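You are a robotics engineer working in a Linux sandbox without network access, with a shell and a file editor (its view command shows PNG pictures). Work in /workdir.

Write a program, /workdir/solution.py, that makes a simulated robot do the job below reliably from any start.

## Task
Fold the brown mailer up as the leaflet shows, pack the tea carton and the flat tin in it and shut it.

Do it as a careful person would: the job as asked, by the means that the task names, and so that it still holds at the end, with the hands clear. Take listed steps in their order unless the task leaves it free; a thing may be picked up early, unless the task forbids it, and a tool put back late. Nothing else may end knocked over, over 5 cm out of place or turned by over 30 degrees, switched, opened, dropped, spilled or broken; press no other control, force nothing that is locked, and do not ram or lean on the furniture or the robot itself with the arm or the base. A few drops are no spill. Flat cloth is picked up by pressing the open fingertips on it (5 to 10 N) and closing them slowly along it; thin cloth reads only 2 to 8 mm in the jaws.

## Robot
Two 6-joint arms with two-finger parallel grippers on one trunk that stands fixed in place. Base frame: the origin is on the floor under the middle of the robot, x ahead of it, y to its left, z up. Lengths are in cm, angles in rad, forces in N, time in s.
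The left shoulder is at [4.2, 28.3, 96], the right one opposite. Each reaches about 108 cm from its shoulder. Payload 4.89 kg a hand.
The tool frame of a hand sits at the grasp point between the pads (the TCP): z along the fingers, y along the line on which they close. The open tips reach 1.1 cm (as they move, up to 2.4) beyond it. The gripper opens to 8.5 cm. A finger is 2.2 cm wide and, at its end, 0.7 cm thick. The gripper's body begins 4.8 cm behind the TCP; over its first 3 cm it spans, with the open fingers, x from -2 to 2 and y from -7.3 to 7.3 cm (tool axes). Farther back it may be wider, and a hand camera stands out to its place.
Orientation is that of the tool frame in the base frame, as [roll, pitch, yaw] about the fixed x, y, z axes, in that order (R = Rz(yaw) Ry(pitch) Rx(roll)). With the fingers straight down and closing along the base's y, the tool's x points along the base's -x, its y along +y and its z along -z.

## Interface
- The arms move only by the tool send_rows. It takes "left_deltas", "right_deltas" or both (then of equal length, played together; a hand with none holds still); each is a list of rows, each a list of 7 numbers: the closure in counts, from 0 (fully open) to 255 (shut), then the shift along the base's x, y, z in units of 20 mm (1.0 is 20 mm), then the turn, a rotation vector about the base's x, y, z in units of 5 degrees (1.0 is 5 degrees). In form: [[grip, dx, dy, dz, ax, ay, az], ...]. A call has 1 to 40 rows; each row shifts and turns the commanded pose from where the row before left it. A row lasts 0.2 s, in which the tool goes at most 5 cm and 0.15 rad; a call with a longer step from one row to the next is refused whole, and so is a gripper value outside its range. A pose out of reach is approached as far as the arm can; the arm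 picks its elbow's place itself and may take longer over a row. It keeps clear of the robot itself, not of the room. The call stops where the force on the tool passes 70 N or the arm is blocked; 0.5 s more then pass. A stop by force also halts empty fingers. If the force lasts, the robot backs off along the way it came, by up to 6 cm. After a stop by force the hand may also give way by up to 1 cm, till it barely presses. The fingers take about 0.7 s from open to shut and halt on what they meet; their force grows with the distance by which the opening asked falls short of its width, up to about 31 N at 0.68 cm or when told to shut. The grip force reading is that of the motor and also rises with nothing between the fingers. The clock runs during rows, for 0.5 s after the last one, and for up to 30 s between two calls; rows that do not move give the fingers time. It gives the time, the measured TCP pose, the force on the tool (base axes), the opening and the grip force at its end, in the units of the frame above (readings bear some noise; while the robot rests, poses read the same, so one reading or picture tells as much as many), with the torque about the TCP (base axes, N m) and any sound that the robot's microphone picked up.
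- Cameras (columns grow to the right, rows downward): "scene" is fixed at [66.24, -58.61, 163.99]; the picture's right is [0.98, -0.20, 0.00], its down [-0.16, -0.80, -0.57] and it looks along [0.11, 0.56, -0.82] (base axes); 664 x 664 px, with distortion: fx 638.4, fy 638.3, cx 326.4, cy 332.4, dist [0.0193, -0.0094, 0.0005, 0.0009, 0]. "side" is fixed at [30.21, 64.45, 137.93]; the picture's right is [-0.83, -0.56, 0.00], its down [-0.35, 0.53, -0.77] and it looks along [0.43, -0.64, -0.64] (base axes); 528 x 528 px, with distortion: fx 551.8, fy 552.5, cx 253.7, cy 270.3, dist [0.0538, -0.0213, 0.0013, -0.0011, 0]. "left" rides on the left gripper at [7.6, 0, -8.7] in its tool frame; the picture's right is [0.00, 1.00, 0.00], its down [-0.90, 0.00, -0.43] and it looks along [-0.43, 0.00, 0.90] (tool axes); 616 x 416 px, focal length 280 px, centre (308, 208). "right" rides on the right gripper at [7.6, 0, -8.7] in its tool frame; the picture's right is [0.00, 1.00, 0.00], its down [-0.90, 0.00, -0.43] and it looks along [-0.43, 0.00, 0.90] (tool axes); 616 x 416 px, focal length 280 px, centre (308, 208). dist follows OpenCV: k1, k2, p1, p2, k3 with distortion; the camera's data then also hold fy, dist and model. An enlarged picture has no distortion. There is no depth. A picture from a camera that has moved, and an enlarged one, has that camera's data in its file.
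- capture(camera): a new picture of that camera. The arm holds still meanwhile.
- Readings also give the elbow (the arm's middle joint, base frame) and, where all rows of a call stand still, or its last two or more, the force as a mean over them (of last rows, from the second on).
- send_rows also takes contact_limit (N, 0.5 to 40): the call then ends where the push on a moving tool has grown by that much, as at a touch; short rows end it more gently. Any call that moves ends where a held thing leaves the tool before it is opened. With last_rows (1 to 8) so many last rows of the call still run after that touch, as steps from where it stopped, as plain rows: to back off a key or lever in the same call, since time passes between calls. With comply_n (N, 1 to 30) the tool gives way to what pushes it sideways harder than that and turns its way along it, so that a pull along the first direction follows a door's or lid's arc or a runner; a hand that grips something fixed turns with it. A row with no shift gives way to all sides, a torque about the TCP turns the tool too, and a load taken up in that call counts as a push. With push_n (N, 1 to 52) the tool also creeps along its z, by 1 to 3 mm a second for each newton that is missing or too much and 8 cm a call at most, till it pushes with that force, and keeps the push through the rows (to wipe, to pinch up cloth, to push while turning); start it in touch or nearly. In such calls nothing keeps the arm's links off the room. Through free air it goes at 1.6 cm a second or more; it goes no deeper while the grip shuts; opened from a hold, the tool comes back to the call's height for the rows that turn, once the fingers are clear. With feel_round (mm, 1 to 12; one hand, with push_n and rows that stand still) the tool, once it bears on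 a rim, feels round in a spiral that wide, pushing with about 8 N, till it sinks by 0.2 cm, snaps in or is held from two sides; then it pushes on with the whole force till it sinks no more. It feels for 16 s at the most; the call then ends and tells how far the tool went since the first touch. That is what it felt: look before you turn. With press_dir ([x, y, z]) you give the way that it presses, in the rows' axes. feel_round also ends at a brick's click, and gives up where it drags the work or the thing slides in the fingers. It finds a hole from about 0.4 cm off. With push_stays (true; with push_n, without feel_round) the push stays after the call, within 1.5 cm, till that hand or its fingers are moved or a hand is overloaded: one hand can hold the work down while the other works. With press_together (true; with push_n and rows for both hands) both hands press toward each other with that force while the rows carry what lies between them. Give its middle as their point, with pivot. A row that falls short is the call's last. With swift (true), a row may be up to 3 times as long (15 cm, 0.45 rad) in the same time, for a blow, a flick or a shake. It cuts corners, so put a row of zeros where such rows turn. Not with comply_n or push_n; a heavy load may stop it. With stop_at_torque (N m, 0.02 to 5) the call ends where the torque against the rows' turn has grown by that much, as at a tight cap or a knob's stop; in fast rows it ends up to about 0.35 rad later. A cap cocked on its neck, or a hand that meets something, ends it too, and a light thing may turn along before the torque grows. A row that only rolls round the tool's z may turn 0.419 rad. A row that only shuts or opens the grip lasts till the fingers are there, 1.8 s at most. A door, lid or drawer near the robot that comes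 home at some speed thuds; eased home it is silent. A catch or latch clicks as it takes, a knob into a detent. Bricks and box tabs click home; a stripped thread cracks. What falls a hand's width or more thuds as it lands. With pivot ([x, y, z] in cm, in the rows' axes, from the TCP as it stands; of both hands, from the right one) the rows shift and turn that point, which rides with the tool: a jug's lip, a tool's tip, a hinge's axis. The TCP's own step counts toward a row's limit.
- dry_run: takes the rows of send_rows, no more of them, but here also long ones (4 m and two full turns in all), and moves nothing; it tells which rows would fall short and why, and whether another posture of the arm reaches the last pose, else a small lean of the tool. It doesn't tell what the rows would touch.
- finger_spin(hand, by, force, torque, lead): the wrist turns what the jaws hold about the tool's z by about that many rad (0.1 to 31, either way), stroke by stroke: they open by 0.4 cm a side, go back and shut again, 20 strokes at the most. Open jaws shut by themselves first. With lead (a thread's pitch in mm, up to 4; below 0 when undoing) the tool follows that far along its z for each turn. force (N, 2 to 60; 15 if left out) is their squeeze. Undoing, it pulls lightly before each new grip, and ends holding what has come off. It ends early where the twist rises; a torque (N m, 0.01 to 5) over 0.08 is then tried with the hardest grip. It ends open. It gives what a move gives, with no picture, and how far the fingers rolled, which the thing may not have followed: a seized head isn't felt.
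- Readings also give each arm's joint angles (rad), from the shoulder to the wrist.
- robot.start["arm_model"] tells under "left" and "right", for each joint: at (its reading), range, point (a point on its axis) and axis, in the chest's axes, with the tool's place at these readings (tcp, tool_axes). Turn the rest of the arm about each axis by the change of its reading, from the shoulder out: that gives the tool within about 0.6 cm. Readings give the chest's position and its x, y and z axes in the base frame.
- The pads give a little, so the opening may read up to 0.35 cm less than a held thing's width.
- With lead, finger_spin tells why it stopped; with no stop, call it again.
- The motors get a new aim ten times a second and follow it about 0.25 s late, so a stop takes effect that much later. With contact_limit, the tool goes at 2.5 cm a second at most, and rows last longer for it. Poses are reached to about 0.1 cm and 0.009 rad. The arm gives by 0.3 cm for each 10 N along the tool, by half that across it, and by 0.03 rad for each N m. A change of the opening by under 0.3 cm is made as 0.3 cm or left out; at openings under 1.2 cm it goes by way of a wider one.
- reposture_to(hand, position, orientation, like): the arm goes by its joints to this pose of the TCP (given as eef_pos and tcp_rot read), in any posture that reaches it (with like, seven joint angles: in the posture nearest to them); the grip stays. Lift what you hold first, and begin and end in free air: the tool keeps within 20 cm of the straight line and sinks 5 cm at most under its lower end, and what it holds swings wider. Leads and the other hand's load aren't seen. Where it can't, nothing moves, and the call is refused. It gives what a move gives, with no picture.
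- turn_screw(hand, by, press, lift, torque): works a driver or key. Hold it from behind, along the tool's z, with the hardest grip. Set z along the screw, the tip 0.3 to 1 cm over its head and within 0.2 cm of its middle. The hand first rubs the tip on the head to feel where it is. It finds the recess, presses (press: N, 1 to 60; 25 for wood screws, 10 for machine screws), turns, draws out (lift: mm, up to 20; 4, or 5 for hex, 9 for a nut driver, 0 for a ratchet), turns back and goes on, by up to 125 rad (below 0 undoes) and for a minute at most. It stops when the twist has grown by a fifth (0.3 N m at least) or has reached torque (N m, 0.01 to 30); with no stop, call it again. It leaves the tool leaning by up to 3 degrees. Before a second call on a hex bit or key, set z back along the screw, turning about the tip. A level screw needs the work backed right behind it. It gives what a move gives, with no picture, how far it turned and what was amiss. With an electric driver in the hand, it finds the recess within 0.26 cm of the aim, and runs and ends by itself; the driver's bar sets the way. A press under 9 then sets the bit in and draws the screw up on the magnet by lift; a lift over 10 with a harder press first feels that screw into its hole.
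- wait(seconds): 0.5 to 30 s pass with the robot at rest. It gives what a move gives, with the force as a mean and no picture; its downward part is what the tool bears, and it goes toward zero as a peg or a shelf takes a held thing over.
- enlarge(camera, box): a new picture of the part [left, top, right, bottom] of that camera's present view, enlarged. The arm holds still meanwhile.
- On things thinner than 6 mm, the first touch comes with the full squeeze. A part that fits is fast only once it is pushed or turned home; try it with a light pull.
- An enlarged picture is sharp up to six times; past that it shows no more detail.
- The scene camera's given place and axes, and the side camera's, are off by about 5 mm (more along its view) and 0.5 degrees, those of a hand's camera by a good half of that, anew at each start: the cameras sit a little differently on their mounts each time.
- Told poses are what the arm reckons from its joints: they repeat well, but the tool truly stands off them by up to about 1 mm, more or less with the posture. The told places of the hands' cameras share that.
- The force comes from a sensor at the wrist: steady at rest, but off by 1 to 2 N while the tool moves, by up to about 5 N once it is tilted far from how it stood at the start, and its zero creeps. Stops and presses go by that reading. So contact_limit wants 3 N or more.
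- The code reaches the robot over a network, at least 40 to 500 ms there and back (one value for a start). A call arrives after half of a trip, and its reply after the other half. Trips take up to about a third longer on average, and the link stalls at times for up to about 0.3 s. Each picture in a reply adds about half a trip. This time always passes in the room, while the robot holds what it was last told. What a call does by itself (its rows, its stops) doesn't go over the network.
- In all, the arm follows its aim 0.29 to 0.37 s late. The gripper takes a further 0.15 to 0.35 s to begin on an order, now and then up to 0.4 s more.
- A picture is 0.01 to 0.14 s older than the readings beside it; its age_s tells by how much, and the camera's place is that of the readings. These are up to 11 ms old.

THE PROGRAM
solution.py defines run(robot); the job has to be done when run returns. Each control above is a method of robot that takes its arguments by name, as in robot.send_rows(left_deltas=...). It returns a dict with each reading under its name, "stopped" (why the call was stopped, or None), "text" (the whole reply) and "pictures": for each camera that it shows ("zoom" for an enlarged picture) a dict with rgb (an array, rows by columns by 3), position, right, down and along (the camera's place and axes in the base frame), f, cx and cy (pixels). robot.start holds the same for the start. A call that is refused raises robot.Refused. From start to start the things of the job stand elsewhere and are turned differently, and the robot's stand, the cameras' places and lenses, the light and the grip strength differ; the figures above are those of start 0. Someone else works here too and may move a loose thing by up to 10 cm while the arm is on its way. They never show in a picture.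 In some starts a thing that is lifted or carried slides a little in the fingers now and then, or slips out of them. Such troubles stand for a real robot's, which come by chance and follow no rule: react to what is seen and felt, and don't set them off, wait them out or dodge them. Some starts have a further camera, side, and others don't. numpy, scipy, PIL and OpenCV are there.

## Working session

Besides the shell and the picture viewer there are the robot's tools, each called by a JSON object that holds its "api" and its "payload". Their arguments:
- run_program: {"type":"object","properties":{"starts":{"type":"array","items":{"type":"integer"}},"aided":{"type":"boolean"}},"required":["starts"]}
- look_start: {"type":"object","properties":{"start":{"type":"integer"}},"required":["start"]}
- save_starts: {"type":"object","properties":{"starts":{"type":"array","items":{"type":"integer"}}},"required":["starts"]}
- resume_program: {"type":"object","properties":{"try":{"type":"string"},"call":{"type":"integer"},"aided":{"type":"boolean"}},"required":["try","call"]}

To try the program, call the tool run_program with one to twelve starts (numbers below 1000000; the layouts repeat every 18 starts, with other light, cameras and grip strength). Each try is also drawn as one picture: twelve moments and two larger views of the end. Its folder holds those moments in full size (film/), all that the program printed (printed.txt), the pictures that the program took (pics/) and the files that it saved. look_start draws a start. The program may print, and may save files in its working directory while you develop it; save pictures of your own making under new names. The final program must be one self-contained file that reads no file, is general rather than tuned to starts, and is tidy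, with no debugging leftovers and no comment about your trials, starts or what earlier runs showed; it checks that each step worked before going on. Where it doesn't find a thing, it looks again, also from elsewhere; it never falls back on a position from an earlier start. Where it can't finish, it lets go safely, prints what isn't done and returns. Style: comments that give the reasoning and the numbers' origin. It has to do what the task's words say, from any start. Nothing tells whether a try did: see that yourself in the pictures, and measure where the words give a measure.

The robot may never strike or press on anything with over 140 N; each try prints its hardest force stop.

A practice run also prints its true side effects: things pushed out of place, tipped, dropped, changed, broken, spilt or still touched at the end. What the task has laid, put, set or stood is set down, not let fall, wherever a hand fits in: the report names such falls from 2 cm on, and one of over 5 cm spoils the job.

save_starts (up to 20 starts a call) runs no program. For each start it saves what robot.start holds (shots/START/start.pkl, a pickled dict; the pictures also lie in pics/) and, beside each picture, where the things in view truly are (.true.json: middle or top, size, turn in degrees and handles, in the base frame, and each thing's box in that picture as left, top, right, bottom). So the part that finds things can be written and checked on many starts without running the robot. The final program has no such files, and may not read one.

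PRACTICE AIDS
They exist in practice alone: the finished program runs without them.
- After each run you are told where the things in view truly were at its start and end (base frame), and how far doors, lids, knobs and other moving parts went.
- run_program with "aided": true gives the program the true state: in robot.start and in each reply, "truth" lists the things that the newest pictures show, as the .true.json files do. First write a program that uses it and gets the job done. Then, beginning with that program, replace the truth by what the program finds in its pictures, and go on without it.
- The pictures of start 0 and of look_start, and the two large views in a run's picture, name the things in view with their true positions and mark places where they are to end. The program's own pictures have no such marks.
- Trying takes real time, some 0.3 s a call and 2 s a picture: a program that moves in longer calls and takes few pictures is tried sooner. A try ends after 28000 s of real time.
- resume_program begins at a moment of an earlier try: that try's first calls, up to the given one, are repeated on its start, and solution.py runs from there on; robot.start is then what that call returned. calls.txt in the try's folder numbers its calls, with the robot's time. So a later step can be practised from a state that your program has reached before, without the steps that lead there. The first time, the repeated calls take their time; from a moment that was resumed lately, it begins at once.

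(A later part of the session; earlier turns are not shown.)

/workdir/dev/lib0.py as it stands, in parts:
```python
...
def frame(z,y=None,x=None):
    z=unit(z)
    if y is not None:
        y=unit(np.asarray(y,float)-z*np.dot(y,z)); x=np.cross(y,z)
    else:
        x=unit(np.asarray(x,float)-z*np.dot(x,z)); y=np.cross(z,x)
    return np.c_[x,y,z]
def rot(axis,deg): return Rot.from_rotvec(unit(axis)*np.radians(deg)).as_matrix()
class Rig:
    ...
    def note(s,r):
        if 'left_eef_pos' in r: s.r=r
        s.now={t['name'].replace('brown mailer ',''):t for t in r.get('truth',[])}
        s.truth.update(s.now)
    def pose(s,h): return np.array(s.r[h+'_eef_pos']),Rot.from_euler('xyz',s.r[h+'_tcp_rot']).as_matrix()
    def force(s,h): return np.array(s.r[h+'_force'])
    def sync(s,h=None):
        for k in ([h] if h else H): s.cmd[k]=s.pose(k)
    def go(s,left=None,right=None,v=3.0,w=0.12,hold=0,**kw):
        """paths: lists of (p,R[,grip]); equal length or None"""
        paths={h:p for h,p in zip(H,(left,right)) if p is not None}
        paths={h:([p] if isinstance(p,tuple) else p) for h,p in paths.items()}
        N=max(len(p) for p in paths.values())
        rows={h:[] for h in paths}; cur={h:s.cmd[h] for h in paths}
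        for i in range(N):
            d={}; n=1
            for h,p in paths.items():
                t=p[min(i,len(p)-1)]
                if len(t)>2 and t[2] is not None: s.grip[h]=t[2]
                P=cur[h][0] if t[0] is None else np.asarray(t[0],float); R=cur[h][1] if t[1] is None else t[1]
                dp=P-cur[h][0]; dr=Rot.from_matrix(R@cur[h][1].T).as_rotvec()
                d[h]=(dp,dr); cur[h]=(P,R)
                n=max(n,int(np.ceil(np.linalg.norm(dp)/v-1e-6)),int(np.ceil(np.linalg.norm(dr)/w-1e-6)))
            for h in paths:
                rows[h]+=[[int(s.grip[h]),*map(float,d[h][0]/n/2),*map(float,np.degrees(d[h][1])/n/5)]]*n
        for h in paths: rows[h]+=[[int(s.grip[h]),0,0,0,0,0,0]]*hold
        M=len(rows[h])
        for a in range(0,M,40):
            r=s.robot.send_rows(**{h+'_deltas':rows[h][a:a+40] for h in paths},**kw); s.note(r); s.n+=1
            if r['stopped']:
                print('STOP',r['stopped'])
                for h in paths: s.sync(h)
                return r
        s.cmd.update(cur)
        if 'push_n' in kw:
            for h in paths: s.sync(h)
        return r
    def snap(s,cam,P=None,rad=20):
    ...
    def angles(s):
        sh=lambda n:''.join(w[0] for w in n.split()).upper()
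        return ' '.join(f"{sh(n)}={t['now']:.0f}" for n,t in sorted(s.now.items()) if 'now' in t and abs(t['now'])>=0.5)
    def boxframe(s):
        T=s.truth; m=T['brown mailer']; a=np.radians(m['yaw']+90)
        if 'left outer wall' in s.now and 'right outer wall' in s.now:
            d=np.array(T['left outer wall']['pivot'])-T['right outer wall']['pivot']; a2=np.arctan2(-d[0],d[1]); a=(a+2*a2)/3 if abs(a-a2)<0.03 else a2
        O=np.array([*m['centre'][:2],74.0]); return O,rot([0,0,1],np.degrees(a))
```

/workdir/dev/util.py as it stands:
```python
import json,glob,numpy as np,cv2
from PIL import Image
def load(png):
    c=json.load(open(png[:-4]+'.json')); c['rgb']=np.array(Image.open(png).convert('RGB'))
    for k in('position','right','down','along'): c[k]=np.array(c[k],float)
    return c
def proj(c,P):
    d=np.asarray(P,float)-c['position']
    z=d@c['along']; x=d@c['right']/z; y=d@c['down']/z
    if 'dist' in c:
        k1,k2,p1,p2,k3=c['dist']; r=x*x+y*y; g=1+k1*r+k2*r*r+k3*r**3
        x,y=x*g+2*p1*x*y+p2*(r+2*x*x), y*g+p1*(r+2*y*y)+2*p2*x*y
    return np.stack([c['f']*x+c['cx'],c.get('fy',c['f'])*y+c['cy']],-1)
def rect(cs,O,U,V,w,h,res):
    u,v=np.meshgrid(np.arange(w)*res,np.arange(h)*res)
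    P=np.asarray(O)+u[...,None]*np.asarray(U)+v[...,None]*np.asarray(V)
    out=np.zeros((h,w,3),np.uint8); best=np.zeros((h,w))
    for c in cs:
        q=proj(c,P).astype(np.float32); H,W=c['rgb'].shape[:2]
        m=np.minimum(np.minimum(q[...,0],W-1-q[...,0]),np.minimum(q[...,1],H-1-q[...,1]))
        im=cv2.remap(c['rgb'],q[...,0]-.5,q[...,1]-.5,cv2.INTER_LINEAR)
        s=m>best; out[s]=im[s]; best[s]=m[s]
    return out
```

{"api": "run_program", "payload": {"starts": [6], "aided": true}}

```text
start 6: the program ran to its end; ended at 47 s after 18 calls; force stops 0; side effects: mailer is still touched; picture: runs/006_start6/film.png
truly, at the start (base frame, cm): brown mailer middle [55.0, -3.1, 74.1], turned -74.0 degrees; tea carton middle [54.0, 31.9, 75.0], turned -70.0 degrees; brown mailer inside top [55.4, -3.0, 74.3], turned -74.0 degrees; flat tin middle [55.7, -34.0, 74.9], turned 18.0 degrees; brown mailer right inner wall middle [60.3, -21.5, 74.1], turned to 0.0 degrees (shut 90.0, open 0.0); brown mailer right wall top middle [59.4, -18.2, 74.1], turned to 0.0 degrees (shut 90.0, open 0.0); brown mailer right outer wall middle [58.4, -14.9, 74.1], turned to -0.0 degrees (shut 90.0, open 0.0); brown mailer left lid wing middle [68.7, 11.5, 74.1], turned to 0.0 degrees (shut 90.0, open 0.0); brown mailer right front ear middle [49.9, -16.3, 74.1], turned to -0.0 degrees (shut 90.0, open 0.0); brown mailer left back ear middle [60.1, 10.0, 74.1], turned to 0.0 degrees (shut 90.0, open 0.0); brown mailer right back ear middle [66.3, -11.5, 74.1], turned to 0.0 degrees (shut 90.0, open 0.0); brown mailer left inner wall middle [49.7, 15.3, 74.1], turned to 0.0 degrees (shut 90.0, open 0.0); brown mailer left wall top middle [50.6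, 12.0, 74.1], turned to 0.0 degrees (shut 90.0, open 0.0); brown mailer left outer wall middle [51.6, 8.6, 74.1], turned to -0.0 degrees (shut 90.0, open 0.0); brown mailer lid middle [71.6, 1.7, 74.1], turned to -0.0 degrees (shut 90.0, open 0.0); brown mailer tuck flap middle [79.4, 3.9, 74.1], turned to -0.0 degrees (shut 90.0, open 0.0)
truly, at the end (base frame, cm): brown mailer middle [55.5, -3.0, 74.1], turned -73.0 degrees; tea carton middle [54.0, 31.9, 75.0], turned -70.0 degrees; brown mailer inside top [55.9, -2.8, 74.3], turned -73.0 degrees; flat tin middle [55.7, -34.0, 74.9], turned 18.0 degrees; brown mailer back wall middle [63.8, -0.4, 74.1], turned to -0.0 degrees (shut 90.0, open 0.0); brown mailer front wall middle [47.2, -5.5, 74.2], turned to 1.0 degrees (shut 90.0, open 0.0); brown mailer right front ear middle [50.6, -16.2, 74.2], turned to 0.3 degrees (shut 90.0, open 0.0); brown mailer right outer wall middle [59.1, -14.7, 74.2], turned to 0.4 degrees (shut 90.0, open 0.0); brown mailer left outer wall middle [51.9, 8.8, 74.2], turned to 0.4 degrees (shut 90.0, open 0.0); brown mailer right back ear middle [67.0, -11.2, 74.2], turned to 0.0 degrees (shut 90.0, open 0.0); brown mailer left back ear middle [60.4, 10.3, 74.2], turned to 0.0 degrees (shut 90.0, open 0.0); brown mailer lid middle [72.0, 2.1, 74.2], turned to 0.1 degrees (shut 90.0, open 0.0); brown mailer left front ear middle [44.0, 5.2, 74.2], turned to 0.2 degrees (shut 90.0, open 0.0); brown mailer right wall top middle [60.1, -18.0, 74.2], turned to -0.0 degrees (shut 90.0, open 0.0); brown mailer left wall top middle [50.9, 12.1, 74.2], turned to -0.0 degrees (shut 90.0, open 0.0); brown mailer right lid wing middle [75.0, -7.7, 74.2], turned to 0.0 degrees (shut 90.0,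 open 0.0)
truly, parts that move: brown mailer right inner wall turns from 90 (shut) to 0 (open) degrees: 0 at the start, 0 to 0 on the way, -0 at the end; brown mailer right wall top turns from 90 (shut) to 0 (open) degrees: 0 at the start, 0 to 0 on the way, -0 at the end; brown mailer right outer wall turns from 90 (shut) to 0 (open) degrees: -0 at the start, -0 to 0.8 on the way, 0.4 at the end; brown mailer left lid wing turns from 90 (shut) to 0 (open) degrees: 0 at the start, 0 to 0 on the way, 0 at the end; brown mailer right front ear turns from 90 (shut) to 0 (open) degrees: -0 at the start, -0 to 0.3 on the way, 0.3 at the end; brown mailer left back ear turns from 90 (shut) to 0 (open) degrees: 0 at the start, 0 to 0 on the way, 0 at the end; brown mailer right back ear turns from 90 (shut) to 0 (open) degrees: 0 at the start, 0 to 0 on the way, 0 at the end; brown mailer left inner wall turns from 90 (shut) to 0 (open) degrees: 0 at the start, 0 to 0 on the way, 0 at the end
5/3 a [-12.54  -3.04  20.08] F [-0.58 -0.56 -0.4 ] FL [-1.62  3.07  0.1 ]  [55.0, -3.1, 74.1] -74.0 0
9/5 b [-12.54  -3.02   0.66] F [-0.1 -0.7 -0.4] FL [-2.18  3.64 -0.2 ]  [55.0, -3.1, 74.1] -74.0 0
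15/6 hold [ 3.02 -0.1   0.26] F [-3.33  3.97  7.1 ] FL [-3.33  3.97  7.1 ]  [55.0, -3.1, 74.1] -74.0 0
28/9 edge [-11.72  -3.05   0.06] F [-3.43 -0.37  0.3 ] FL [-0.83  3.26  6.2 ]  [55.1, -3.1, 74.1] -74.0 0
38/10 3 [-11.67  -3.09   0.36] F [-3.23 -0.74 -0.7 ] FL [-0.53  2.86  6.2 ] FW=2 [55.1, -3.1, 74.2] -74.0 0
48/12 8 [-11.6   -3.08   0.85] F [-3.76 -0.06 -1.9 ] FL [-0.12  2.84  6.9 ] BW=1 FW=4 [55.2, -3.1, 74.2] -74.0 1
56/14 16 [-11.44  -3.09   1.68] F [-4.78 -0.71 -1.2 ] FL [1.54 2.47 7.8 ] BW=2 FW=7 [55.3, -3.1, 74.4] -74.0 2
66/16 30 [-11.03  -3.15   2.94] F [-9.27 -2.23 -0.7 ] FL [3.84 2.85 9.3 ] BW=4 FW=13 LOW=1 ROW=1 [55.4, -3.0, 74.6] -73.0 5
76/18 fold 45 [-9.43 -3.04  3.83] F [-0.15 -0.16  0.3 ] FL [0.22 3.68 7.1 ] FW=1 [55.5, -3.0, 74.1] -73.0 0
84/21 release from 45 [-10.74  -3.01   1.46] F [-1.   -0.23  0.  ] FL [0.06 3.83 6.9 ] FW=1 [55.5, -3.0, 74.1] -73.0 0
95/24 fold 90 [-5.76 -3.06  5.48] F [-0.48 -0.59  0.  ] FL [0.06 3.83 7.1 ] FW=1 [55.5, -3.0, 74.1] -73.0 0
105/27 release from 90 [-10.29  -3.05   2.76] F [ 0.1  -0.03  0.4 ] FL [0.29 3.56 6.8 ] FW=1 [55.5, -3.0, 74.1] -73.0 0
116/31 fold 110 [-3.96 -3.02  5.24] F [-0.54 -0.78 -0.3 ] FL [-0.06  3.76  7.2 ] FW=1 [55.5, -3.0, 74.1] -73.0 0
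128/34 release from 110 [-9.09 -3.03  4.2 ] F [-0.44 -0.81 -0.1 ] FL [0.03 3.74 6.9 ] FW=1 [55.5, -3.0, 74.1] -73.0 0
141/37 fold 130 [-2.34 -3.03  4.35] F [-0.25 -0.87  0.2 ] FL [-0.08  3.35  7.1 ] FW=1 [55.5, -3.0, 74.1] -73.0 0
150/40 release from 130 [-7.55 -2.99  5.18] F [-0.17 -0.58  0.5 ] FL [-0.27  3.41  6.8 ] FW=1 [55.5, -3.0, 74.1] -73.0 0
152/40 snap [-7.55 -2.99  5.18] F [-0.17 -0.58  0.5 ] FL [-0.27  3.41  6.8 ] FW=1 [55.5, -3.0, 74.1] -73.0 0
171/47 waited [-7.55 -2.99  5.17] F [-0.36 -0.52  0.6 ] FL [-0.39  3.34  6.9 ] FW=1 [55.5, -3.0, 74.1] -73.0 0
```

```bash
cd /workdir; d=$(ls -d runs/* | tail -1); ls $d/pics
```

```text
000_left.json
000_left.png
000_right.json
000_right.png
000_scene.json
000_scene.png
000_side.json
000_side.png
023_zoom.json
023_zoom.png
```

```bash
cd /workdir; cat > dev/e4.py <<'E'
def run(robot):
    g=Rig(robot); O,B=g.boxframe(); t0=time.time()
    W=lambda p:O+B@np.asarray(p,float)
    D=frame([0,0,-1],y=[0,1,0])
    def at(p,R,t=(0,0,2.42)): return (W(p)-B@R@np.array(t),B@R)
    def loc(h,t=(0,0,2.42)):
        p,R=g.pose(h); return B.T@(p+R@np.array(t)-O)
    def rep(tag,h='right',t=(-1.1,0,2.42)): print(f"{time.time()-t0:.0f}/{g.r['clock']:.0f}",tag,loc(h,t),'F',B.T@g.force(h),'T',(B.T@np.array(g.r[h+'_ft_torque']))[1].round(2),'FL',B.T@g.force('left'),g.angles(),g.truth['brown mailer']['centre'],g.truth['brown mailer']['yaw'],g.truth['brown mailer']['tilt'])
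    RL=rot([0,1,0],25)@D; TL=(-1.1,0,1.1); T=(-1.1,0,2.42); RR=rot([0,1,0],-55)@D
    g.go(left=at([2,0,20],RL,TL)+(0,),right=at([-18,-3,20],RR,T)+(255,),v=4.5)
    g.go(left=at([2,0,0.8],RL,TL),right=at([-18,-3,-1],RR,T),v=4.5); rep('b')
    g.go(left=[at([2,0,0.0],RL,TL),at([-2,0,0.0],RL,TL),at([-2,0,-0.3],RL,TL)],v=0.5,hold=2); rep('drag','left',TL)
    O=np.array([*g.truth['brown mailer']['centre'][:2],74.0])
    def pt(a,r):
        a=np.radians(a); return [-5.55-r*np.cos(a)-0.15*np.sin(a),-3,0.15+r*np.sin(a)-0.15*np.cos(a)]
    P=lambda a:at(pt(a,5.3),RR,T)
    g.go(right=P(-8),v=2,hold=3); rep('below')
    prev=-8
    for a in (8,15,25,45,20,70,90,80,70,45,90,120,100,70):
        n=int(abs(a-prev)/12)+1
        g.go(right=[P(b) for b in np.linspace(prev,a,n+1)[1:]],v=1.5,hold=5); rep(f'to {a}'); prev=a
    g.snap('scene',W([-5,0,3]),15); rep('snap')
    g.note(robot.wait(seconds=5)); rep('waited')
E
cat dev/lib0.py dev/e4.py > solution.py
```

```text
(no output)
```

{"api": "run_program", "payload": {"starts": [11], "aided": true}}

```text
start 11: the program ran to its end; ended at 46 s after 20 calls; force stops 0; side effects: none; picture: runs/007_start11/film.png
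truly, at the start (base frame, cm): brown mailer middle [58.9, -9.8, 74.1], turned -83.0 degrees; tea carton middle [68.1, 33.9, 75.0], turned 32.0 degrees; brown mailer inside top [59.3, -9.7, 74.3], turned -83.0 degrees; flat tin middle [63.4, -38.1, 74.9], turned 90.0 degrees; brown mailer left inner wall middle [56.5, 9.3, 74.1], turned to 0.0 degrees (shut 90.0, open 0.0); brown mailer left wall top middle [56.9, 5.9, 74.1], turned to 0.0 degrees (shut 90.0, open 0.0); brown mailer left back ear middle [66.0, 2.4, 74.1], turned to 0.0 degrees (shut 90.0, open 0.0); brown mailer left outer wall middle [57.4, 2.4, 74.1], turned to -0.0 degrees (shut 90.0, open 0.0); brown mailer left lid wing middle [74.8, 2.6, 74.1], turned to 0.0 degrees (shut 90.0, open 0.0); brown mailer right inner wall middle [61.3, -28.8, 74.1], turned to 0.0 degrees (shut 90.0, open 0.0); brown mailer left front ear middle [49.0, 0.3, 74.1], turned to -0.0 degrees (shut 90.0, open 0.0); brown mailer right wall top middle [60.9, -25.4, 74.1], turned to 0.0 degrees (shut 90.0, open 0.0); brown mailer right outer wall middle [60.5, -21.9, 74.1], turned to -0.0 degrees (shut 90.0, open 0.0); brown mailer back wall middle [67.6, -8.7, 74.1], turned to -0.0 degrees (shut 90.0, open 0.0); brown mailer right back ear middle [68.8, -19.8, 74.1], turned to 0.0 degrees (shut 90.0, open 0.0); brown mailer right front ear middle [51.8, -21.9, 74.1], turned to -0.0 degrees (shut 90.0, open 0.0)
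truly, at the end (base frame, cm): brown mailer middle [58.9, -9.8, 74.1], turned -83.0 degrees; tea carton middle [68.1, 33.9, 75.0], turned 32.0 degrees; brown mailer inside top [59.3, -9.7, 74.3], turned -83.0 degrees; flat tin middle [63.4, -38.1, 74.9], turned 90.0 degrees; brown mailer front wall middle [50.3, -10.8, 74.1], turned to -0.0 degrees (shut 90.0, open 0.0); brown mailer back wall middle [67.6, -8.7, 74.1], turned to -0.0 degrees (shut 90.0, open 0.0); brown mailer right outer wall middle [60.5, -21.9, 74.1], turned to -0.0 degrees (shut 90.0, open 0.0); brown mailer right front ear middle [51.8, -21.9, 74.1], turned to -0.0 degrees (shut 90.0, open 0.0); brown mailer left outer wall middle [57.4, 2.4, 74.1], turned to -0.0 degrees (shut 90.0, open 0.0); brown mailer left front ear middle [49.0, 0.3, 74.1], turned to -0.0 degrees (shut 90.0, open 0.0); brown mailer right back ear middle [68.8, -19.8, 74.1], turned to 0.0 degrees (shut 90.0, open 0.0); brown mailer right wall top middle [60.9, -25.4, 74.1], turned to 0.0 degrees (shut 90.0, open 0.0); brown mailer left back ear middle [66.0, 2.4, 74.1], turned to 0.0 degrees (shut 90.0, open 0.0); brown mailer left wall top middle [56.9, 5.9, 74.1], turned to 0.0 degrees (shut 90.0, open 0.0); brown mailer right inner wall middle [61.3, -28.8, 74.1], turned to 0.0 degrees (shut 90.0, open 0.0); brown mailer left inner wall middle [56.5, 9.3, 74.1], turned to 0.0 degrees (shut 90.0, open 0.0)
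truly, parts that move: brown mailer left inner wall turns from 90 (shut) to 0 (open) degrees: 0 at the start, 0 to 0 on the way, 0 at the end; brown mailer left wall top turns from 90 (shut) to 0 (open) degrees: 0 at the start, 0 to 0 on the way, 0 at the end; brown mailer left back ear turns from 90 (shut) to 0 (open) degrees: 0 at the start, 0 to 0 on the way, 0 at the end; brown mailer left outer wall turns from 90 (shut) to 0 (open) degrees: -0 at the start, -0 to -0 on the way, -0 at the end; brown mailer left lid wing turns from 90 (shut) to 0 (open) degrees: 0 at the start, 0 to 0 on the way, 0 at the end; brown mailer right inner wall turns from 90 (shut) to 0 (open) degrees: 0 at the start, 0 to 0 on the way, 0 at the end; brown mailer left front ear turns from 90 (shut) to 0 (open) degrees: -0 at the start, -0 to -0 on the way, -0 at the end; brown mailer right wall top turns from 90 (shut) to 0 (open) degrees: 0 at the start, 0 to 0 on the way, 0 at the end
10/4 b [-18.03  -3.     6.05] F [0.09 0.69 2.3 ] T 0.22 FL [-0.31 -0.87  0.8 ]  [58.9, -9.8, 74.1] -83.0 0
19/8 drag [-2.02 -0.05  3.5 ] F [-0.07 -0.6   1.  ] T -0.1 FL [-0.07 -0.6   1.  ]  [58.9, -9.8, 74.1] -83.0 0
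23/10 below [-10.83  -2.98   6.31] F [-0.4   0.05  1.3 ] T 0.08 FL [ 0.01 -0.71  1.  ]  [58.9, -9.8, 74.1] -83.0 0
26/12 to 8 [-10.87  -3.02   7.75] F [-0.14  0.52  1.7 ] T 0.15 FL [-0.07 -0.6   0.9 ]  [58.9, -9.8, 74.1] -83.0 0
29/14 to 15 [-10.73  -3.02   8.35] F [-0.33  0.55  1.3 ] T 0.08 FL [ 0.14 -0.52  0.8 ]  [58.9, -9.8, 74.1] -83.0 0
34/16 to 25 [-10.5   -2.97   9.27] F [0.4  0.76 1.3 ] T 0.15 FL [-0.06 -0.5   0.9 ]  [58.9, -9.8, 74.1] -83.0 0
38/18 to 45 [-9.45 -2.97 10.82] F [-0.24  0.53  1.4 ] T 0.09 FL [ 0.12 -0.62  0.9 ]  [58.9, -9.8, 74.1] -83.0 0
43/20 to 20 [-10.59  -2.99   8.88] F [0.5  0.74 1.6 ] T 0.2 FL [-0.05 -0.4   1.  ]  [58.9, -9.8, 74.1] -83.0 0
50/23 to 70 [-7.59 -3.02 12.12] F [0.26 0.47 1.2 ] T 0.1 FL [-0.05 -0.4   0.9 ]  [58.9, -9.8, 74.1] -83.0 0
55/25 to 90 [-5.77 -3.06 12.45] F [-0.41  1.56  1.7 ] T 0.14 FL [-0.15 -0.38  0.7 ]  [58.9, -9.8, 74.1] -83.0 0
60/27 to 80 [-6.65 -3.02 12.36] F [1.02 0.88 1.8 ] T 0.26 FL [-0.04 -0.3   0.9 ]  [58.9, -9.8, 74.1] -83.0 0
63/29 to 70 [-7.49 -3.02 12.13] F [0.73 0.21 2.2 ] T 0.29 FL [-0.02 -0.2   0.8 ]  [58.9, -9.8, 74.1] -83.0 0
67/31 to 45 [-9.45 -3.02 10.81] F [0.65 0.32 1.8 ] T 0.22 FL [-0.05 -0.4   1.1 ]  [58.9, -9.8, 74.1] -83.0 0
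71/34 to 90 [-5.7  -3.01 12.53] F [-0.55  0.47  1.8 ] T 0.11 FL [-0.43 -0.25  0.8 ]  [58.9, -9.8, 74.1] -83.0 0
76/36 to 120 [-3.08 -2.96 11.85] F [0.04 0.3  2.  ] T 0.19 FL [-0.05 -0.4   0.8 ]  [58.9, -9.8, 74.1] -83.0 0
81/38 to 100 [-4.79 -3.   12.44] F [0.14 0.29 1.7 ] T 0.17 FL [ 0.05 -0.41  1.  ]  [58.9, -9.8, 74.1] -83.0 0
85/41 to 70 [-7.49 -3.01 12.15] F [0.16 0.48 1.5 ] T 0.15 FL [-0.26 -0.47  1.  ]  [58.9, -9.8, 74.1] -83.0 0
86/41 snap [-7.49 -3.01 12.15] F [0.16 0.48 1.5 ] T 0.15 FL [-0.26 -0.47  1.  ]  [58.9, -9.8, 74.1] -83.0 0
95/46 waited [-7.49 -3.01 12.14] F [0.36 0.46 1.5 ] T 0.16 FL [-0.17 -0.58  1.2 ]  [58.9, -9.8, 74.1] -83.0 0
```

```bash
cd /workdir; d=$(ls -d runs/* | tail -1); head -3 $d/printed.txt; ls $d/pics
```

```text
10/4 b [-18.03  -3.     6.05] F [0.09 0.69 2.3 ] T 0.22 FL [-0.31 -0.87  0.8 ]  [58.9, -9.8, 74.1] -83.0 0
19/8 drag [-2.02 -0.05  3.5 ] F [-0.07 -0.6   1.  ] T -0.1 FL [-0.07 -0.6   1.  ]  [58.9, -9.8, 74.1] -83.0 0
23/10 below [-10.83  -2.98   6.31] F [-0.4   0.05  1.3 ] T 0.08 FL [ 0.01 -0.71  1.  ]  [58.9, -9.8, 74.1] -83.0 0
000_left.json
000_left.png
000_right.json
000_right.png
000_scene.json
000_scene.png
000_side.json
000_side.png
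025_zoom.json
025_zoom.png
```

View /workdir/runs/007_start11/film.png

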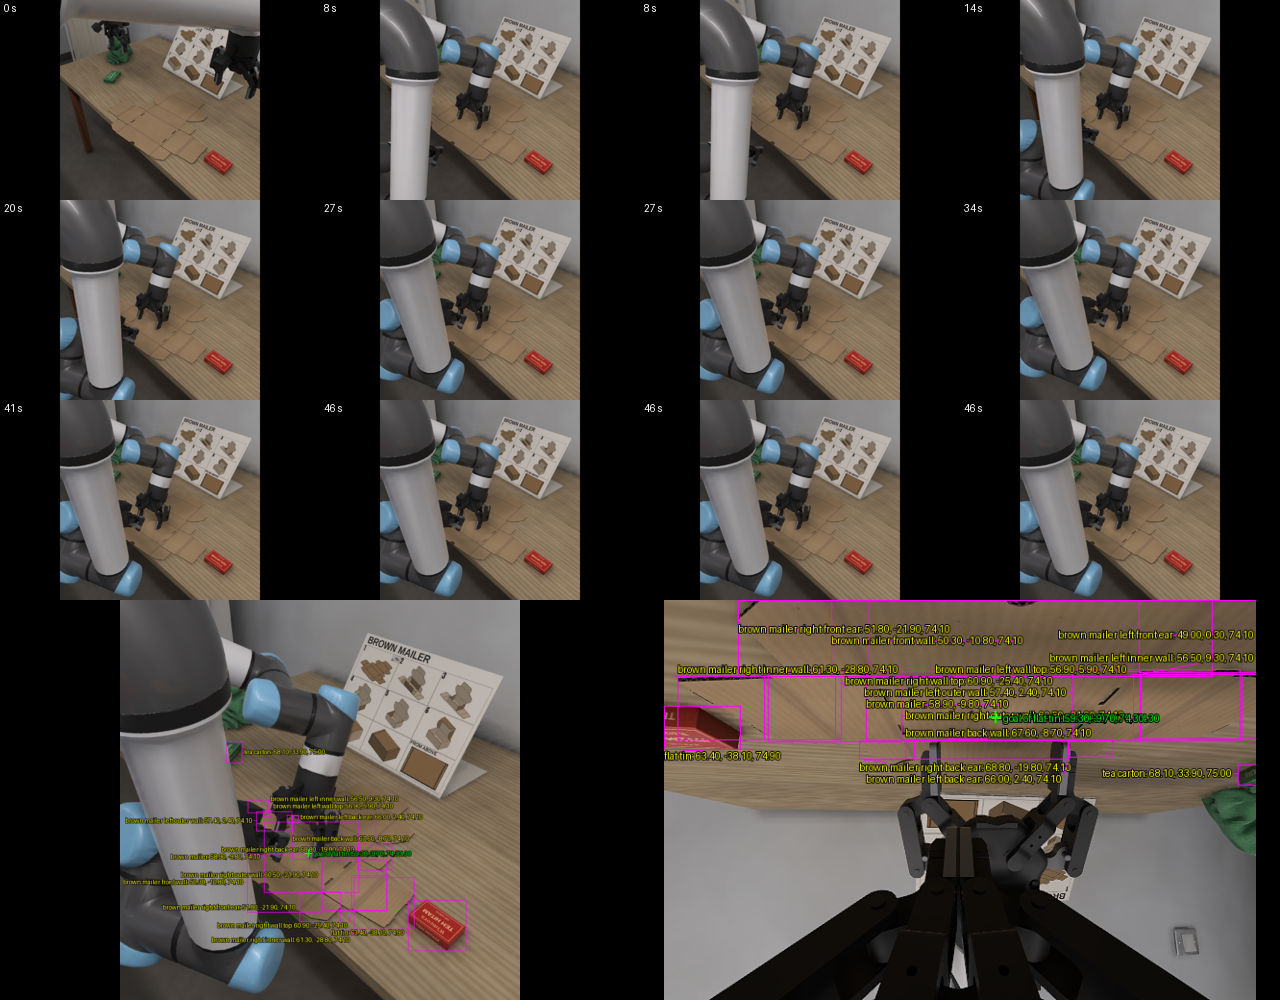

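```bash
cd /workdir; head -5 runs/007_start11/calls.txt; python3 - <<'E'
s=open('dev/lib0.py').read()
s=s.replace("""            if r['stopped']:
""","""            extra=[l for l in r['text'].split('\\n') if not l.startswith(('clock','left_','right_','chest','left joints','right joints'))]
            if extra: print('TEXT',extra)
            if r['stopped']:
""")
s=s.replace("""        if 'push_n' in kw:
""","""        for h in paths:
            e=np.linalg.norm(s.pose(h)[0]-s.cmd[h][0])
            if e>0.9 and 'push_n' not in kw: print('SHORT',h,s.pose(h)[0]-s.cmd[h][0],s.r[h+'_joint angles']); s.sync(h)
        if 'push_n' in kw:
""")
open('dev/lib0.py','w').write(s)
E
```

```text
1 2.7 s send_rows
2 4.2 s send_rows
3 7.6 s send_rows
4 9.8 s send_rows
5 11.9 s send_rows
```

```bash
cd /workdir; cat > /tmp/r.py <<'E'
import mujoco
m=mujoco.MjModel.from_xml_string("<mujoco><worldbody><geom size='1'/></worldbody></mujoco>"); r=mujoco.Renderer(m); d=mujoco.MjData(m); r.update_scene(d); print(r.render().shape)
E
for g in egl osmesa; do MUJOCO_GL=$g python3 /tmp/r.py 2>&1 | tail -1; done; which gcc g++ cc; lscpu | grep -E "Model name|MHz"
sed -i 's/RR=rot(\[0,1,0\],-55)@D/RR=rot([0,1,0],-32)@D/' dev/e4.py
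python3 - <<'E'
s=open('/workdir/dev/e4.py').read()
s=s.replace("""    g.go(left=at([2,0,0.8],RL,TL),right=at([-18,-3,-1],RR,T),v=4.5); rep('b')
""","""    print(robot.dry_run(right_deltas=[[255,0,0,0,*(B@[0,-23/5,0])],[255,0,0,-5,0,0,0],[255,0,0,-5.5,0,0,0]])['text'])
    g.go(left=at([2,0,0.8],RL,TL),right=at([-18,-3,0],RR,T),v=4); rep('b')
""")
s=s.replace("g.go(right=P(-8),v=2,hold=3); rep('below')","g.go(right=P(-4),v=2,hold=3); rep('below')").replace("prev=-8","prev=-4")
s=s.replace("for a in (8,15,25,45,20,70,90,80,70,45,90,120,100,70):","for a in (10,20,45,20,70,90,80,45,90,110,70):")
open('/workdir/dev/e4.py','w').write(s)
E
cat dev/lib0.py dev/e4.py > solution.py
```

```text
AttributeError: 'NoneType' object has no attribute 'eglQueryString'
AttributeError: 'NoneType' object has no attribute 'glGetError'
which: no gcc in (/usr/local/sbin:/usr/local/bin:/usr/sbin:/usr/bin:/sbin:/bin)
which: no g++ in (/usr/local/sbin:/usr/local/bin:/usr/sbin:/usr/bin:/sbin:/bin)
which: no cc in (/usr/local/sbin:/usr/local/bin:/usr/sbin:/usr/bin:/sbin:/bin)
bash: lscpu: command not found
```

{"api": "run_program", "payload": {"starts": [11], "aided": true}}

```text
start 11: the program ran to its end; ended at 40 s after 18 calls; force stops 0; side effects: mailer is still touched; mailer front is still touched; picture: runs/008_start11/film.png
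truly, at the start (base frame, cm): brown mailer middle [58.9, -9.8, 74.1], turned -83.0 degrees; tea carton middle [68.1, 33.9, 75.0], turned 32.0 degrees; brown mailer inside top [59.3, -9.7, 74.3], turned -83.0 degrees; flat tin middle [63.4, -38.1, 74.9], turned 90.0 degrees; brown mailer left inner wall middle [56.5, 9.3, 74.1], turned to 0.0 degrees (shut 90.0, open 0.0); brown mailer left wall top middle [56.9, 5.9, 74.1], turned to 0.0 degrees (shut 90.0, open 0.0); brown mailer left back ear middle [66.0, 2.4, 74.1], turned to 0.0 degrees (shut 90.0, open 0.0); brown mailer left outer wall middle [57.4, 2.4, 74.1], turned to -0.0 degrees (shut 90.0, open 0.0); brown mailer left lid wing middle [74.8, 2.6, 74.1], turned to 0.0 degrees (shut 90.0, open 0.0); brown mailer right inner wall middle [61.3, -28.8, 74.1], turned to 0.0 degrees (shut 90.0, open 0.0); brown mailer left front ear middle [49.0, 0.3, 74.1], turned to -0.0 degrees (shut 90.0, open 0.0); brown mailer right wall top middle [60.9, -25.4, 74.1], turned to 0.0 degrees (shut 90.0, open 0.0); brown mailer right outer wall middle [60.5, -21.9, 74.1], turned to -0.0 degrees (shut 90.0, open 0.0); brown mailer back wall middle [67.6, -8.7, 74.1], turned to -0.0 degrees (shut 90.0, open 0.0); brown mailer right back ear middle [68.8, -19.8, 74.1], turned to 0.0 degrees (shut 90.0, open 0.0); brown mailer right front ear middle [51.8, -21.9, 74.1], turned to -0.0 degrees (shut 90.0, open 0.0)
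truly, at the end (base frame, cm): brown mailer middle [55.7, -10.3, 74.1], turned -82.0 degrees; tea carton middle [68.1, 33.9, 75.0], turned 32.0 degrees; brown mailer inside top [56.1, -10.2, 74.3], turned -82.0 degrees; flat tin middle [63.4, -38.1, 74.9], turned 90.0 degrees; brown mailer front wall middle [49.1, -11.3, 77.0], turned to 68.3 degrees (shut 90.0, open 0.0); brown mailer back wall middle [64.3, -9.0, 74.1], turned to 0.0 degrees (shut 90.0, open 0.0); brown mailer right front ear middle [50.8, -22.3, 76.9], turned to 0.0 degrees (shut 90.0, open 0.0); brown mailer left outer wall middle [53.9, 1.8, 74.2], turned to 0.1 degrees (shut 90.0, open 0.0); brown mailer right outer wall middle [57.5, -22.4, 74.2], turned to 0.1 degrees (shut 90.0, open 0.0); brown mailer left front ear middle [47.5, -0.2, 76.9], turned to 0.0 degrees (shut 90.0, open 0.0); brown mailer left back ear middle [62.6, 2.1, 74.2], turned to 0.0 degrees (shut 90.0, open 0.0); brown mailer right back ear middle [65.8, -20.1, 74.2], turned to 0.0 degrees (shut 90.0, open 0.0); brown mailer left wall top middle [53.4, 5.3, 74.2], turned to -0.0 degrees (shut 90.0, open 0.0); brown mailer right wall top middle [58.0, -25.8, 74.2], turned to -0.0 degrees (shut 90.0, open 0.0); brown mailer lid middle [72.8, -7.8, 74.1], turned to -0.0 degrees (shut 90.0, open 0.0); brown mailer left inner wall middle [52.9, 8.7, 74.2], turned to -0.0 degrees (shut 90.0, open 0.0)
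truly, parts that move: brown mailer left inner wall turns from 90 (shut) to 0 (open) degrees: 0 at the start, 0 to 0 on the way, -0 at the end; brown mailer left wall top turns from 90 (shut) to 0 (open) degrees: 0 at the start, 0 to 0 on the way, -0 at the end; brown mailer left back ear turns from 90 (shut) to 0 (open) degrees: 0 at the start, 0 to 0 on the way, 0 at the end; brown mailer left outer wall turns from 90 (shut) to 0 (open) degrees: -0 at the start, -0 to 0.1 on the way, 0.1 at the end; brown mailer left lid wing turns from 90 (shut) to 0 (open) degrees: 0 at the start, 0 to 0 on the way, 0 at the end; brown mailer right inner wall turns from 90 (shut) to 0 (open) degrees: 0 at the start, 0 to 0 on the way, -0 at the end; brown mailer left front ear turns from 90 (shut) to 0 (open) degrees: -0 at the start, -0 to -0 on the way, 0 at the end; brown mailer right wall top turns from 90 (shut) to 0 (open) degrees: 0 at the start, 0 to 0 on the way, -0 at the end
right hand would fall short: row 3 (row 3: the arm would meet the robot's body; short by 6.0 cm and 0.0 rad; no clear posture reaches the last pose from here; it does with the tool turned by [-0.035, 0.262, 0.0] rad about the base axes)
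9/4 b [-18.02  -3.05   0.02] F [-0.21  0.73  1.  ] T 0.02 FL [-0.29 -0.67  1.  ]  [58.9, -9.8, 74.1] -83.0 0
27/8 drag [-1.77 -0.    0.22] F [ 2.95  0.23 12.9 ] T -0.18 FL [ 2.95  0.23 12.9 ]  [55.6, -10.3, 74.1] -82.0 0
35/9 below [-11.11  -3.07  -0.41] F [-6.74 -0.67  1.1 ] T 0.18 FL [ 4.61 -0.18 11.8 ] FW=4 [55.7, -10.3, 74.1] -82.0 0
41/12 to 10 [-10.95  -3.04   0.79] F [-2.98 -2.04 -2.4 ] T 0.17 FL [ 4.24  0.07 12.7 ] FW=14 [55.7, -10.3, 74.2] -82.0 0
47/13 to 20 [-10.75  -3.05   1.7 ] F [-3.05 -1.83 -2.6 ] T 0.13 FL [ 4.47  0.25 13.6 ] BW=1 FW=21 [55.7, -10.3, 74.2] -82.0 1
54/16 to 45 [-9.52 -2.98  3.76] F [-1.6  0.1 -2.8] T 0.1 FL [ 4.25  0.17 13.2 ] BW=1 FW=43 [55.7, -10.3, 74.2] -82.0 1
60/18 to 20 [-10.65  -2.99   1.89] F [-0.63 -0.22  0.2 ] T 0.1 FL [ 4.34  0.06 12.2 ] FW=25 [55.7, -10.3, 74.1] -82.0 0
71/21 to 70 [-7.57 -3.03  5.14] F [-2.75  1.35 -1.2 ] T 0.14 FL [ 4.53 -0.06 12.5 ] FW=68 [55.7, -10.3, 74.1] -82.0 0
80/23 to 90 [-5.79 -3.01  5.54] F [-3.13  0.8  -0.5 ] T 0.07 FL [ 4.13 -0.02 12.2 ] FW=87 [55.7, -10.3, 74.1] -82.0 0
87/25 to 80 [-6.67 -3.    5.4 ] F [-1.5   0.09  0.8 ] T 0.13 FL [ 4.34  0.06 12.4 ] FW=78 [55.7, -10.3, 74.1] -82.0 0
96/27 to 45 [-9.45 -3.    3.85] F [0.43 0.25 0.4 ] T 0.1 FL [ 4.25  0.17 12.3 ] FW=46 [55.7, -10.3, 74.1] -82.0 0
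107/30 to 90 [-5.8  -3.05  5.49] F [-2.89  0.26  0.5 ] T 0.07 FL [ 4.04  0.1  12.3 ] FW=87 [55.7, -10.3, 74.1] -82.0 0
116/32 to 110 [-3.95 -3.04  5.25] F [-2.89  1.87  2.2 ] T 0.04 FL [ 4.01 -0.2  12.4 ] FW=107 [55.7, -10.3, 74.1] -82.0 0
126/34 to 70 [-7.54 -3.03  5.19] F [ 0.2  -0.02  1.  ] T 0.18 FL [ 3.97  0.31 11.5 ] FW=68 [55.7, -10.3, 74.1] -82.0 0
128/34 snap [-7.54 -3.03  5.19] F [ 0.2  -0.02  1.  ] T 0.18 FL [ 3.97  0.31 11.5 ] FW=68 [55.7, -10.3, 74.1] -82.0 0
144/40 waited [-7.54 -3.03  5.19] F [0.22 0.17 1.  ] T 0.19 FL [ 3.76  0.23 11.6 ] FW=68 [55.7, -10.3, 74.1] -82.0 0
```

```bash
cd /workdir; cat > dev/e5.py <<'E'
def run(robot):
    g=Rig(robot); O,B=g.boxframe(); t0=time.time()
    W=lambda p:O+B@np.asarray(p,float)
    D=frame([0,0,-1],y=[0,1,0])
    def at(p,R,t=(0,0,2.42)): return (W(p)-B@R@np.array(t),B@R)
    def loc(h,t=(0,0,2.42)):
        p,R=g.pose(h); return B.T@(p+R@np.array(t)-O)
    def rep(tag,h='right',t=(0,0,2.42)): print(f"{time.time()-t0:.0f}/{g.r['clock']:.0f}",tag,loc(h,t),'F',B.T@g.force(h),'FL',B.T@g.force('left'),g.angles(),g.truth['brown mailer']['centre'],g.truth['brown mailer']['tilt'])
    RL=rot([0,1,0],25)@D; TL=(-1.1,0,1.1); RR=rot([0,1,0],-32)@D
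    def P(a,r=4.8):
        a=np.radians(a); d=np.array([-np.cos(a),0,np.sin(a)]); n=np.array([-np.sin(a),0,-np.cos(a)])
        return at(np.array([-5.55,-3,0.15])+r*d+n*(0.15+1.1*abs(RR[:,0]@n)),RR)
    def sweep(a,b):
        n=int(abs(a-b)/15)+1
        g.go(right=[P(c) for c in np.linspace(a,b,n+1)[1:]],v=2,hold=3); rep(f'to {b}')
    g.go(left=[at([1.5,0,0.7],RL,TL),at([4,0,0.7],RL,TL),at([4,0,-0.1],RL,TL)],right=P(40),v=1,hold=2); rep('free')
    sweep(40,130); sweep(130,55); sweep(55,150); sweep(150,70); sweep(70,172); sweep(172,80)
    g.note(robot.wait(seconds=10)); rep('waited')
E
cat dev/lib0.py dev/e5.py > solution.py
```

```text
(no output)
```

{"api": "resume_program", "payload": {"try": "008_start11", "call": 16, "aided": true}}

```text
start 11: the program ran to its end; ended at 64 s after 8 calls; force stops 0; side effects: mailer is still touched; picture: runs/009_start11/film.png
truly, at the start (base frame, cm): brown mailer middle [58.9, -9.8, 74.1], turned -83.0 degrees; tea carton middle [68.1, 33.9, 75.0], turned 32.0 degrees; brown mailer inside top [59.3, -9.7, 74.3], turned -83.0 degrees; flat tin middle [63.4, -38.1, 74.9], turned 90.0 degrees; brown mailer left inner wall middle [56.5, 9.3, 74.1], turned to 0.0 degrees (shut 90.0, open 0.0); brown mailer left wall top middle [56.9, 5.9, 74.1], turned to 0.0 degrees (shut 90.0, open 0.0); brown mailer left back ear middle [66.0, 2.4, 74.1], turned to 0.0 degrees (shut 90.0, open 0.0); brown mailer left outer wall middle [57.4, 2.4, 74.1], turned to -0.0 degrees (shut 90.0, open 0.0); brown mailer left lid wing middle [74.8, 2.6, 74.1], turned to 0.0 degrees (shut 90.0, open 0.0); brown mailer right inner wall middle [61.3, -28.8, 74.1], turned to 0.0 degrees (shut 90.0, open 0.0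); brown mailer left front ear middle [49.0, 0.3, 74.1], turned to -0.0 degrees (shut 90.0, open 0.0); brown mailer right wall top middle [60.9, -25.4, 74.1], turned to 0.0 degrees (shut 90.0, open 0.0); brown mailer right outer wall middle [60.5, -21.9, 74.1], turned to -0.0 degrees (shut 90.0, open 0.0); brown mailer back wall middle [67.6, -8.7, 74.1], turned to -0.0 degrees (shut 90.0, open 0.0); brown mailer right back ear middle [68.8, -19.8, 74.1], turned to 0.0 degrees (shut 90.0, open 0.0); brown mailer right front ear middle [51.8, -21.9, 74.1], turned to -0.0 degrees (shut 90.0, open 0.0)
truly, at the end (base frame, cm): brown mailer middle [57.0, -10.2, 74.1], turned -81.0 degrees; tea carton middle [68.1, 33.9, 75.0], turned 32.0 degrees; brown mailer inside top [57.4, -10.1, 74.3], turned -81.0 degrees; flat tin middle [63.4, -38.1, 74.9], turned 90.0 degrees; brown mailer front wall middle [51.0, -11.2, 77.2], turned to 79.4 degrees (shut 90.0, open 0.0); brown mailer back wall middle [65.6, -8.8, 74.2], turned to 0.0 degrees (shut 90.0, open 0.0); brown mailer right front ear middle [52.2, -22.2, 77.0], turned to -12.5 degrees (shut 90.0, open 0.0); brown mailer left outer wall middle [55.1, 1.9, 74.1], turned to 0.0 degrees (shut 90.0, open 0.0); brown mailer right outer wall middle [59.0, -22.3, 74.1], turned to 0.0 degrees (shut 90.0, open 0.0); brown mailer left back ear middle [63.7, 2.2, 74.2], turned to 0.0 degrees (shut 90.0, open 0.0); brown mailer right back ear middle [67.3, -19.9, 74.2], turned to 0.0 degrees (shut 90.0, open 0.0); brown mailer left front ear middle [48.7, -0.2, 77.0], turned to -12.5 degrees (shut 90.0, open 0.0); brown mailer lid middle [74.1, -7.4, 74.2], turned to -0.0 degrees (shut 90.0, open 0.0); brown mailer left wall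 top middle [54.5, 5.4, 74.1], turned to 0.0 degrees (shut 90.0, open 0.0); brown mailer right wall top middle [59.5, -25.7, 74.2], turned to 0.0 degrees (shut 90.0, open 0.0); brown mailer left lid wing middle [72.4, 2.7, 74.2], turned to 0.0 degrees (shut 90.0, open 0.0)
truly, parts that move: brown mailer left inner wall turns from 90 (shut) to 0 (open) degrees: 0 at the start, 0 to 0 on the way, -0 at the end; brown mailer left wall top turns from 90 (shut) to 0 (open) degrees: 0 at the start, 0 to 0 on the way, 0 at the end; brown mailer left back ear turns from 90 (shut) to 0 (open) degrees: 0 at the start, 0 to 0 on the way, 0 at the end; brown mailer left outer wall turns from 90 (shut) to 0 (open) degrees: -0 at the start, -0 to 0.1 on the way, 0 at the end; brown mailer left lid wing turns from 90 (shut) to 0 (open) degrees: 0 at the start, 0 to 0 on the way, 0 at the end; brown mailer right inner wall turns from 90 (shut) to 0 (open) degrees: 0 at the start, 0 to 0 on the way, -0 at the end; brown mailer left front ear turns from 90 (shut) to 0 (open) degrees: -0 at the start, -31.5 to -0 on the way, -12.5 at the end; brown mailer right wall top turns from 90 (shut) to 0 (open) degrees: 0 at the start, 0 to 0 on the way, 0 at the end
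10/37 free [-10.05  -3.01   2.34] F [0.55 0.33 0.9 ] FL [-7.79  1.32 21.3 ] FW=55 [56.9, -10.2, 74.1] 0
20/40 to 130 [-2.91 -2.98  4.17] F [-1.37  0.3   2.8 ] FL [-7.25  0.84 20.9 ] FW=118 [56.9, -10.2, 74.1] 0
28/42 to 55 [-9.32 -2.98  3.33] F [0.51 0.03 0.7 ] FL [-5.83  0.23 20.  ] FW=61 [57.0, -10.2, 74.1] 0
36/45 to 150 [-1.51 -2.96  2.92] F [-3.1   0.24  6.2 ] FL [-3.39  0.28 19.  ] FW=138 LFE=-7 RFE=-7 [57.0, -10.2, 74.1] 0
44/48 to 70 [-8.36 -3.03  4.2 ] F [ 1.15 -0.47  0.4 ] FL [-3.86  0.55 19.3 ] FW=72 LFE=-1 RFE=-1 [57.0, -10.2, 74.1] 0
52/50 to 172 [-0.97 -2.98  2.26] F [-7.04 -0.51 21.6 ] FL [-2.39  0.24 18.4 ] FW=148 LFE=-32 RFE=-32 [57.0, -10.2, 74.1] 0
63/53 to 80 [-7.52 -2.98  4.66] F [0.11 0.08 1.  ] FL [-3.2   0.26 19.2 ] FW=79 LFE=-12 RFE=-12 [57.0, -10.2, 74.1] 0
97/64 waited [-7.51 -2.98  4.67] F [-0.07  0.21  0.8 ] FL [-3.39  0.28 19.3 ] FW=79 LFE=-12 RFE=-12 [57.0, -10.2, 74.1] 0
```

```bash
cd /workdir; python3 - <<'E'
import sys; sys.path.insert(0,'/workdir/dev')
from util import *
W=Image.new('RGB',(6*280,600))
for k,(s,cam) in enumerate([(7,'scene'),(6,'scene'),(17,'scene'),(16,'scene'),(5,'scene'),(13,'scene')]):
    c=load(f'/workdir/shots/{s}/pics/000_{cam}.png')
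    im=rect([c],[-30,75,79.7],[1,0,0],[0,-1,0],280,600,1/4)
    im=(255*(im/255.)**0.5).astype(np.uint8)
    for x in range(-20,40,10): im[::3,(x+30)*4]=(0,0,255) if x else (255,0,0)
    for y in (-42,0,42): im[(75-y)*4,::3]=(255,0,0)
    W.paste(Image.fromarray(im),(k*280,0))
W.save('/workdir/pics/body.png')
E
```

```text
(no output)
```

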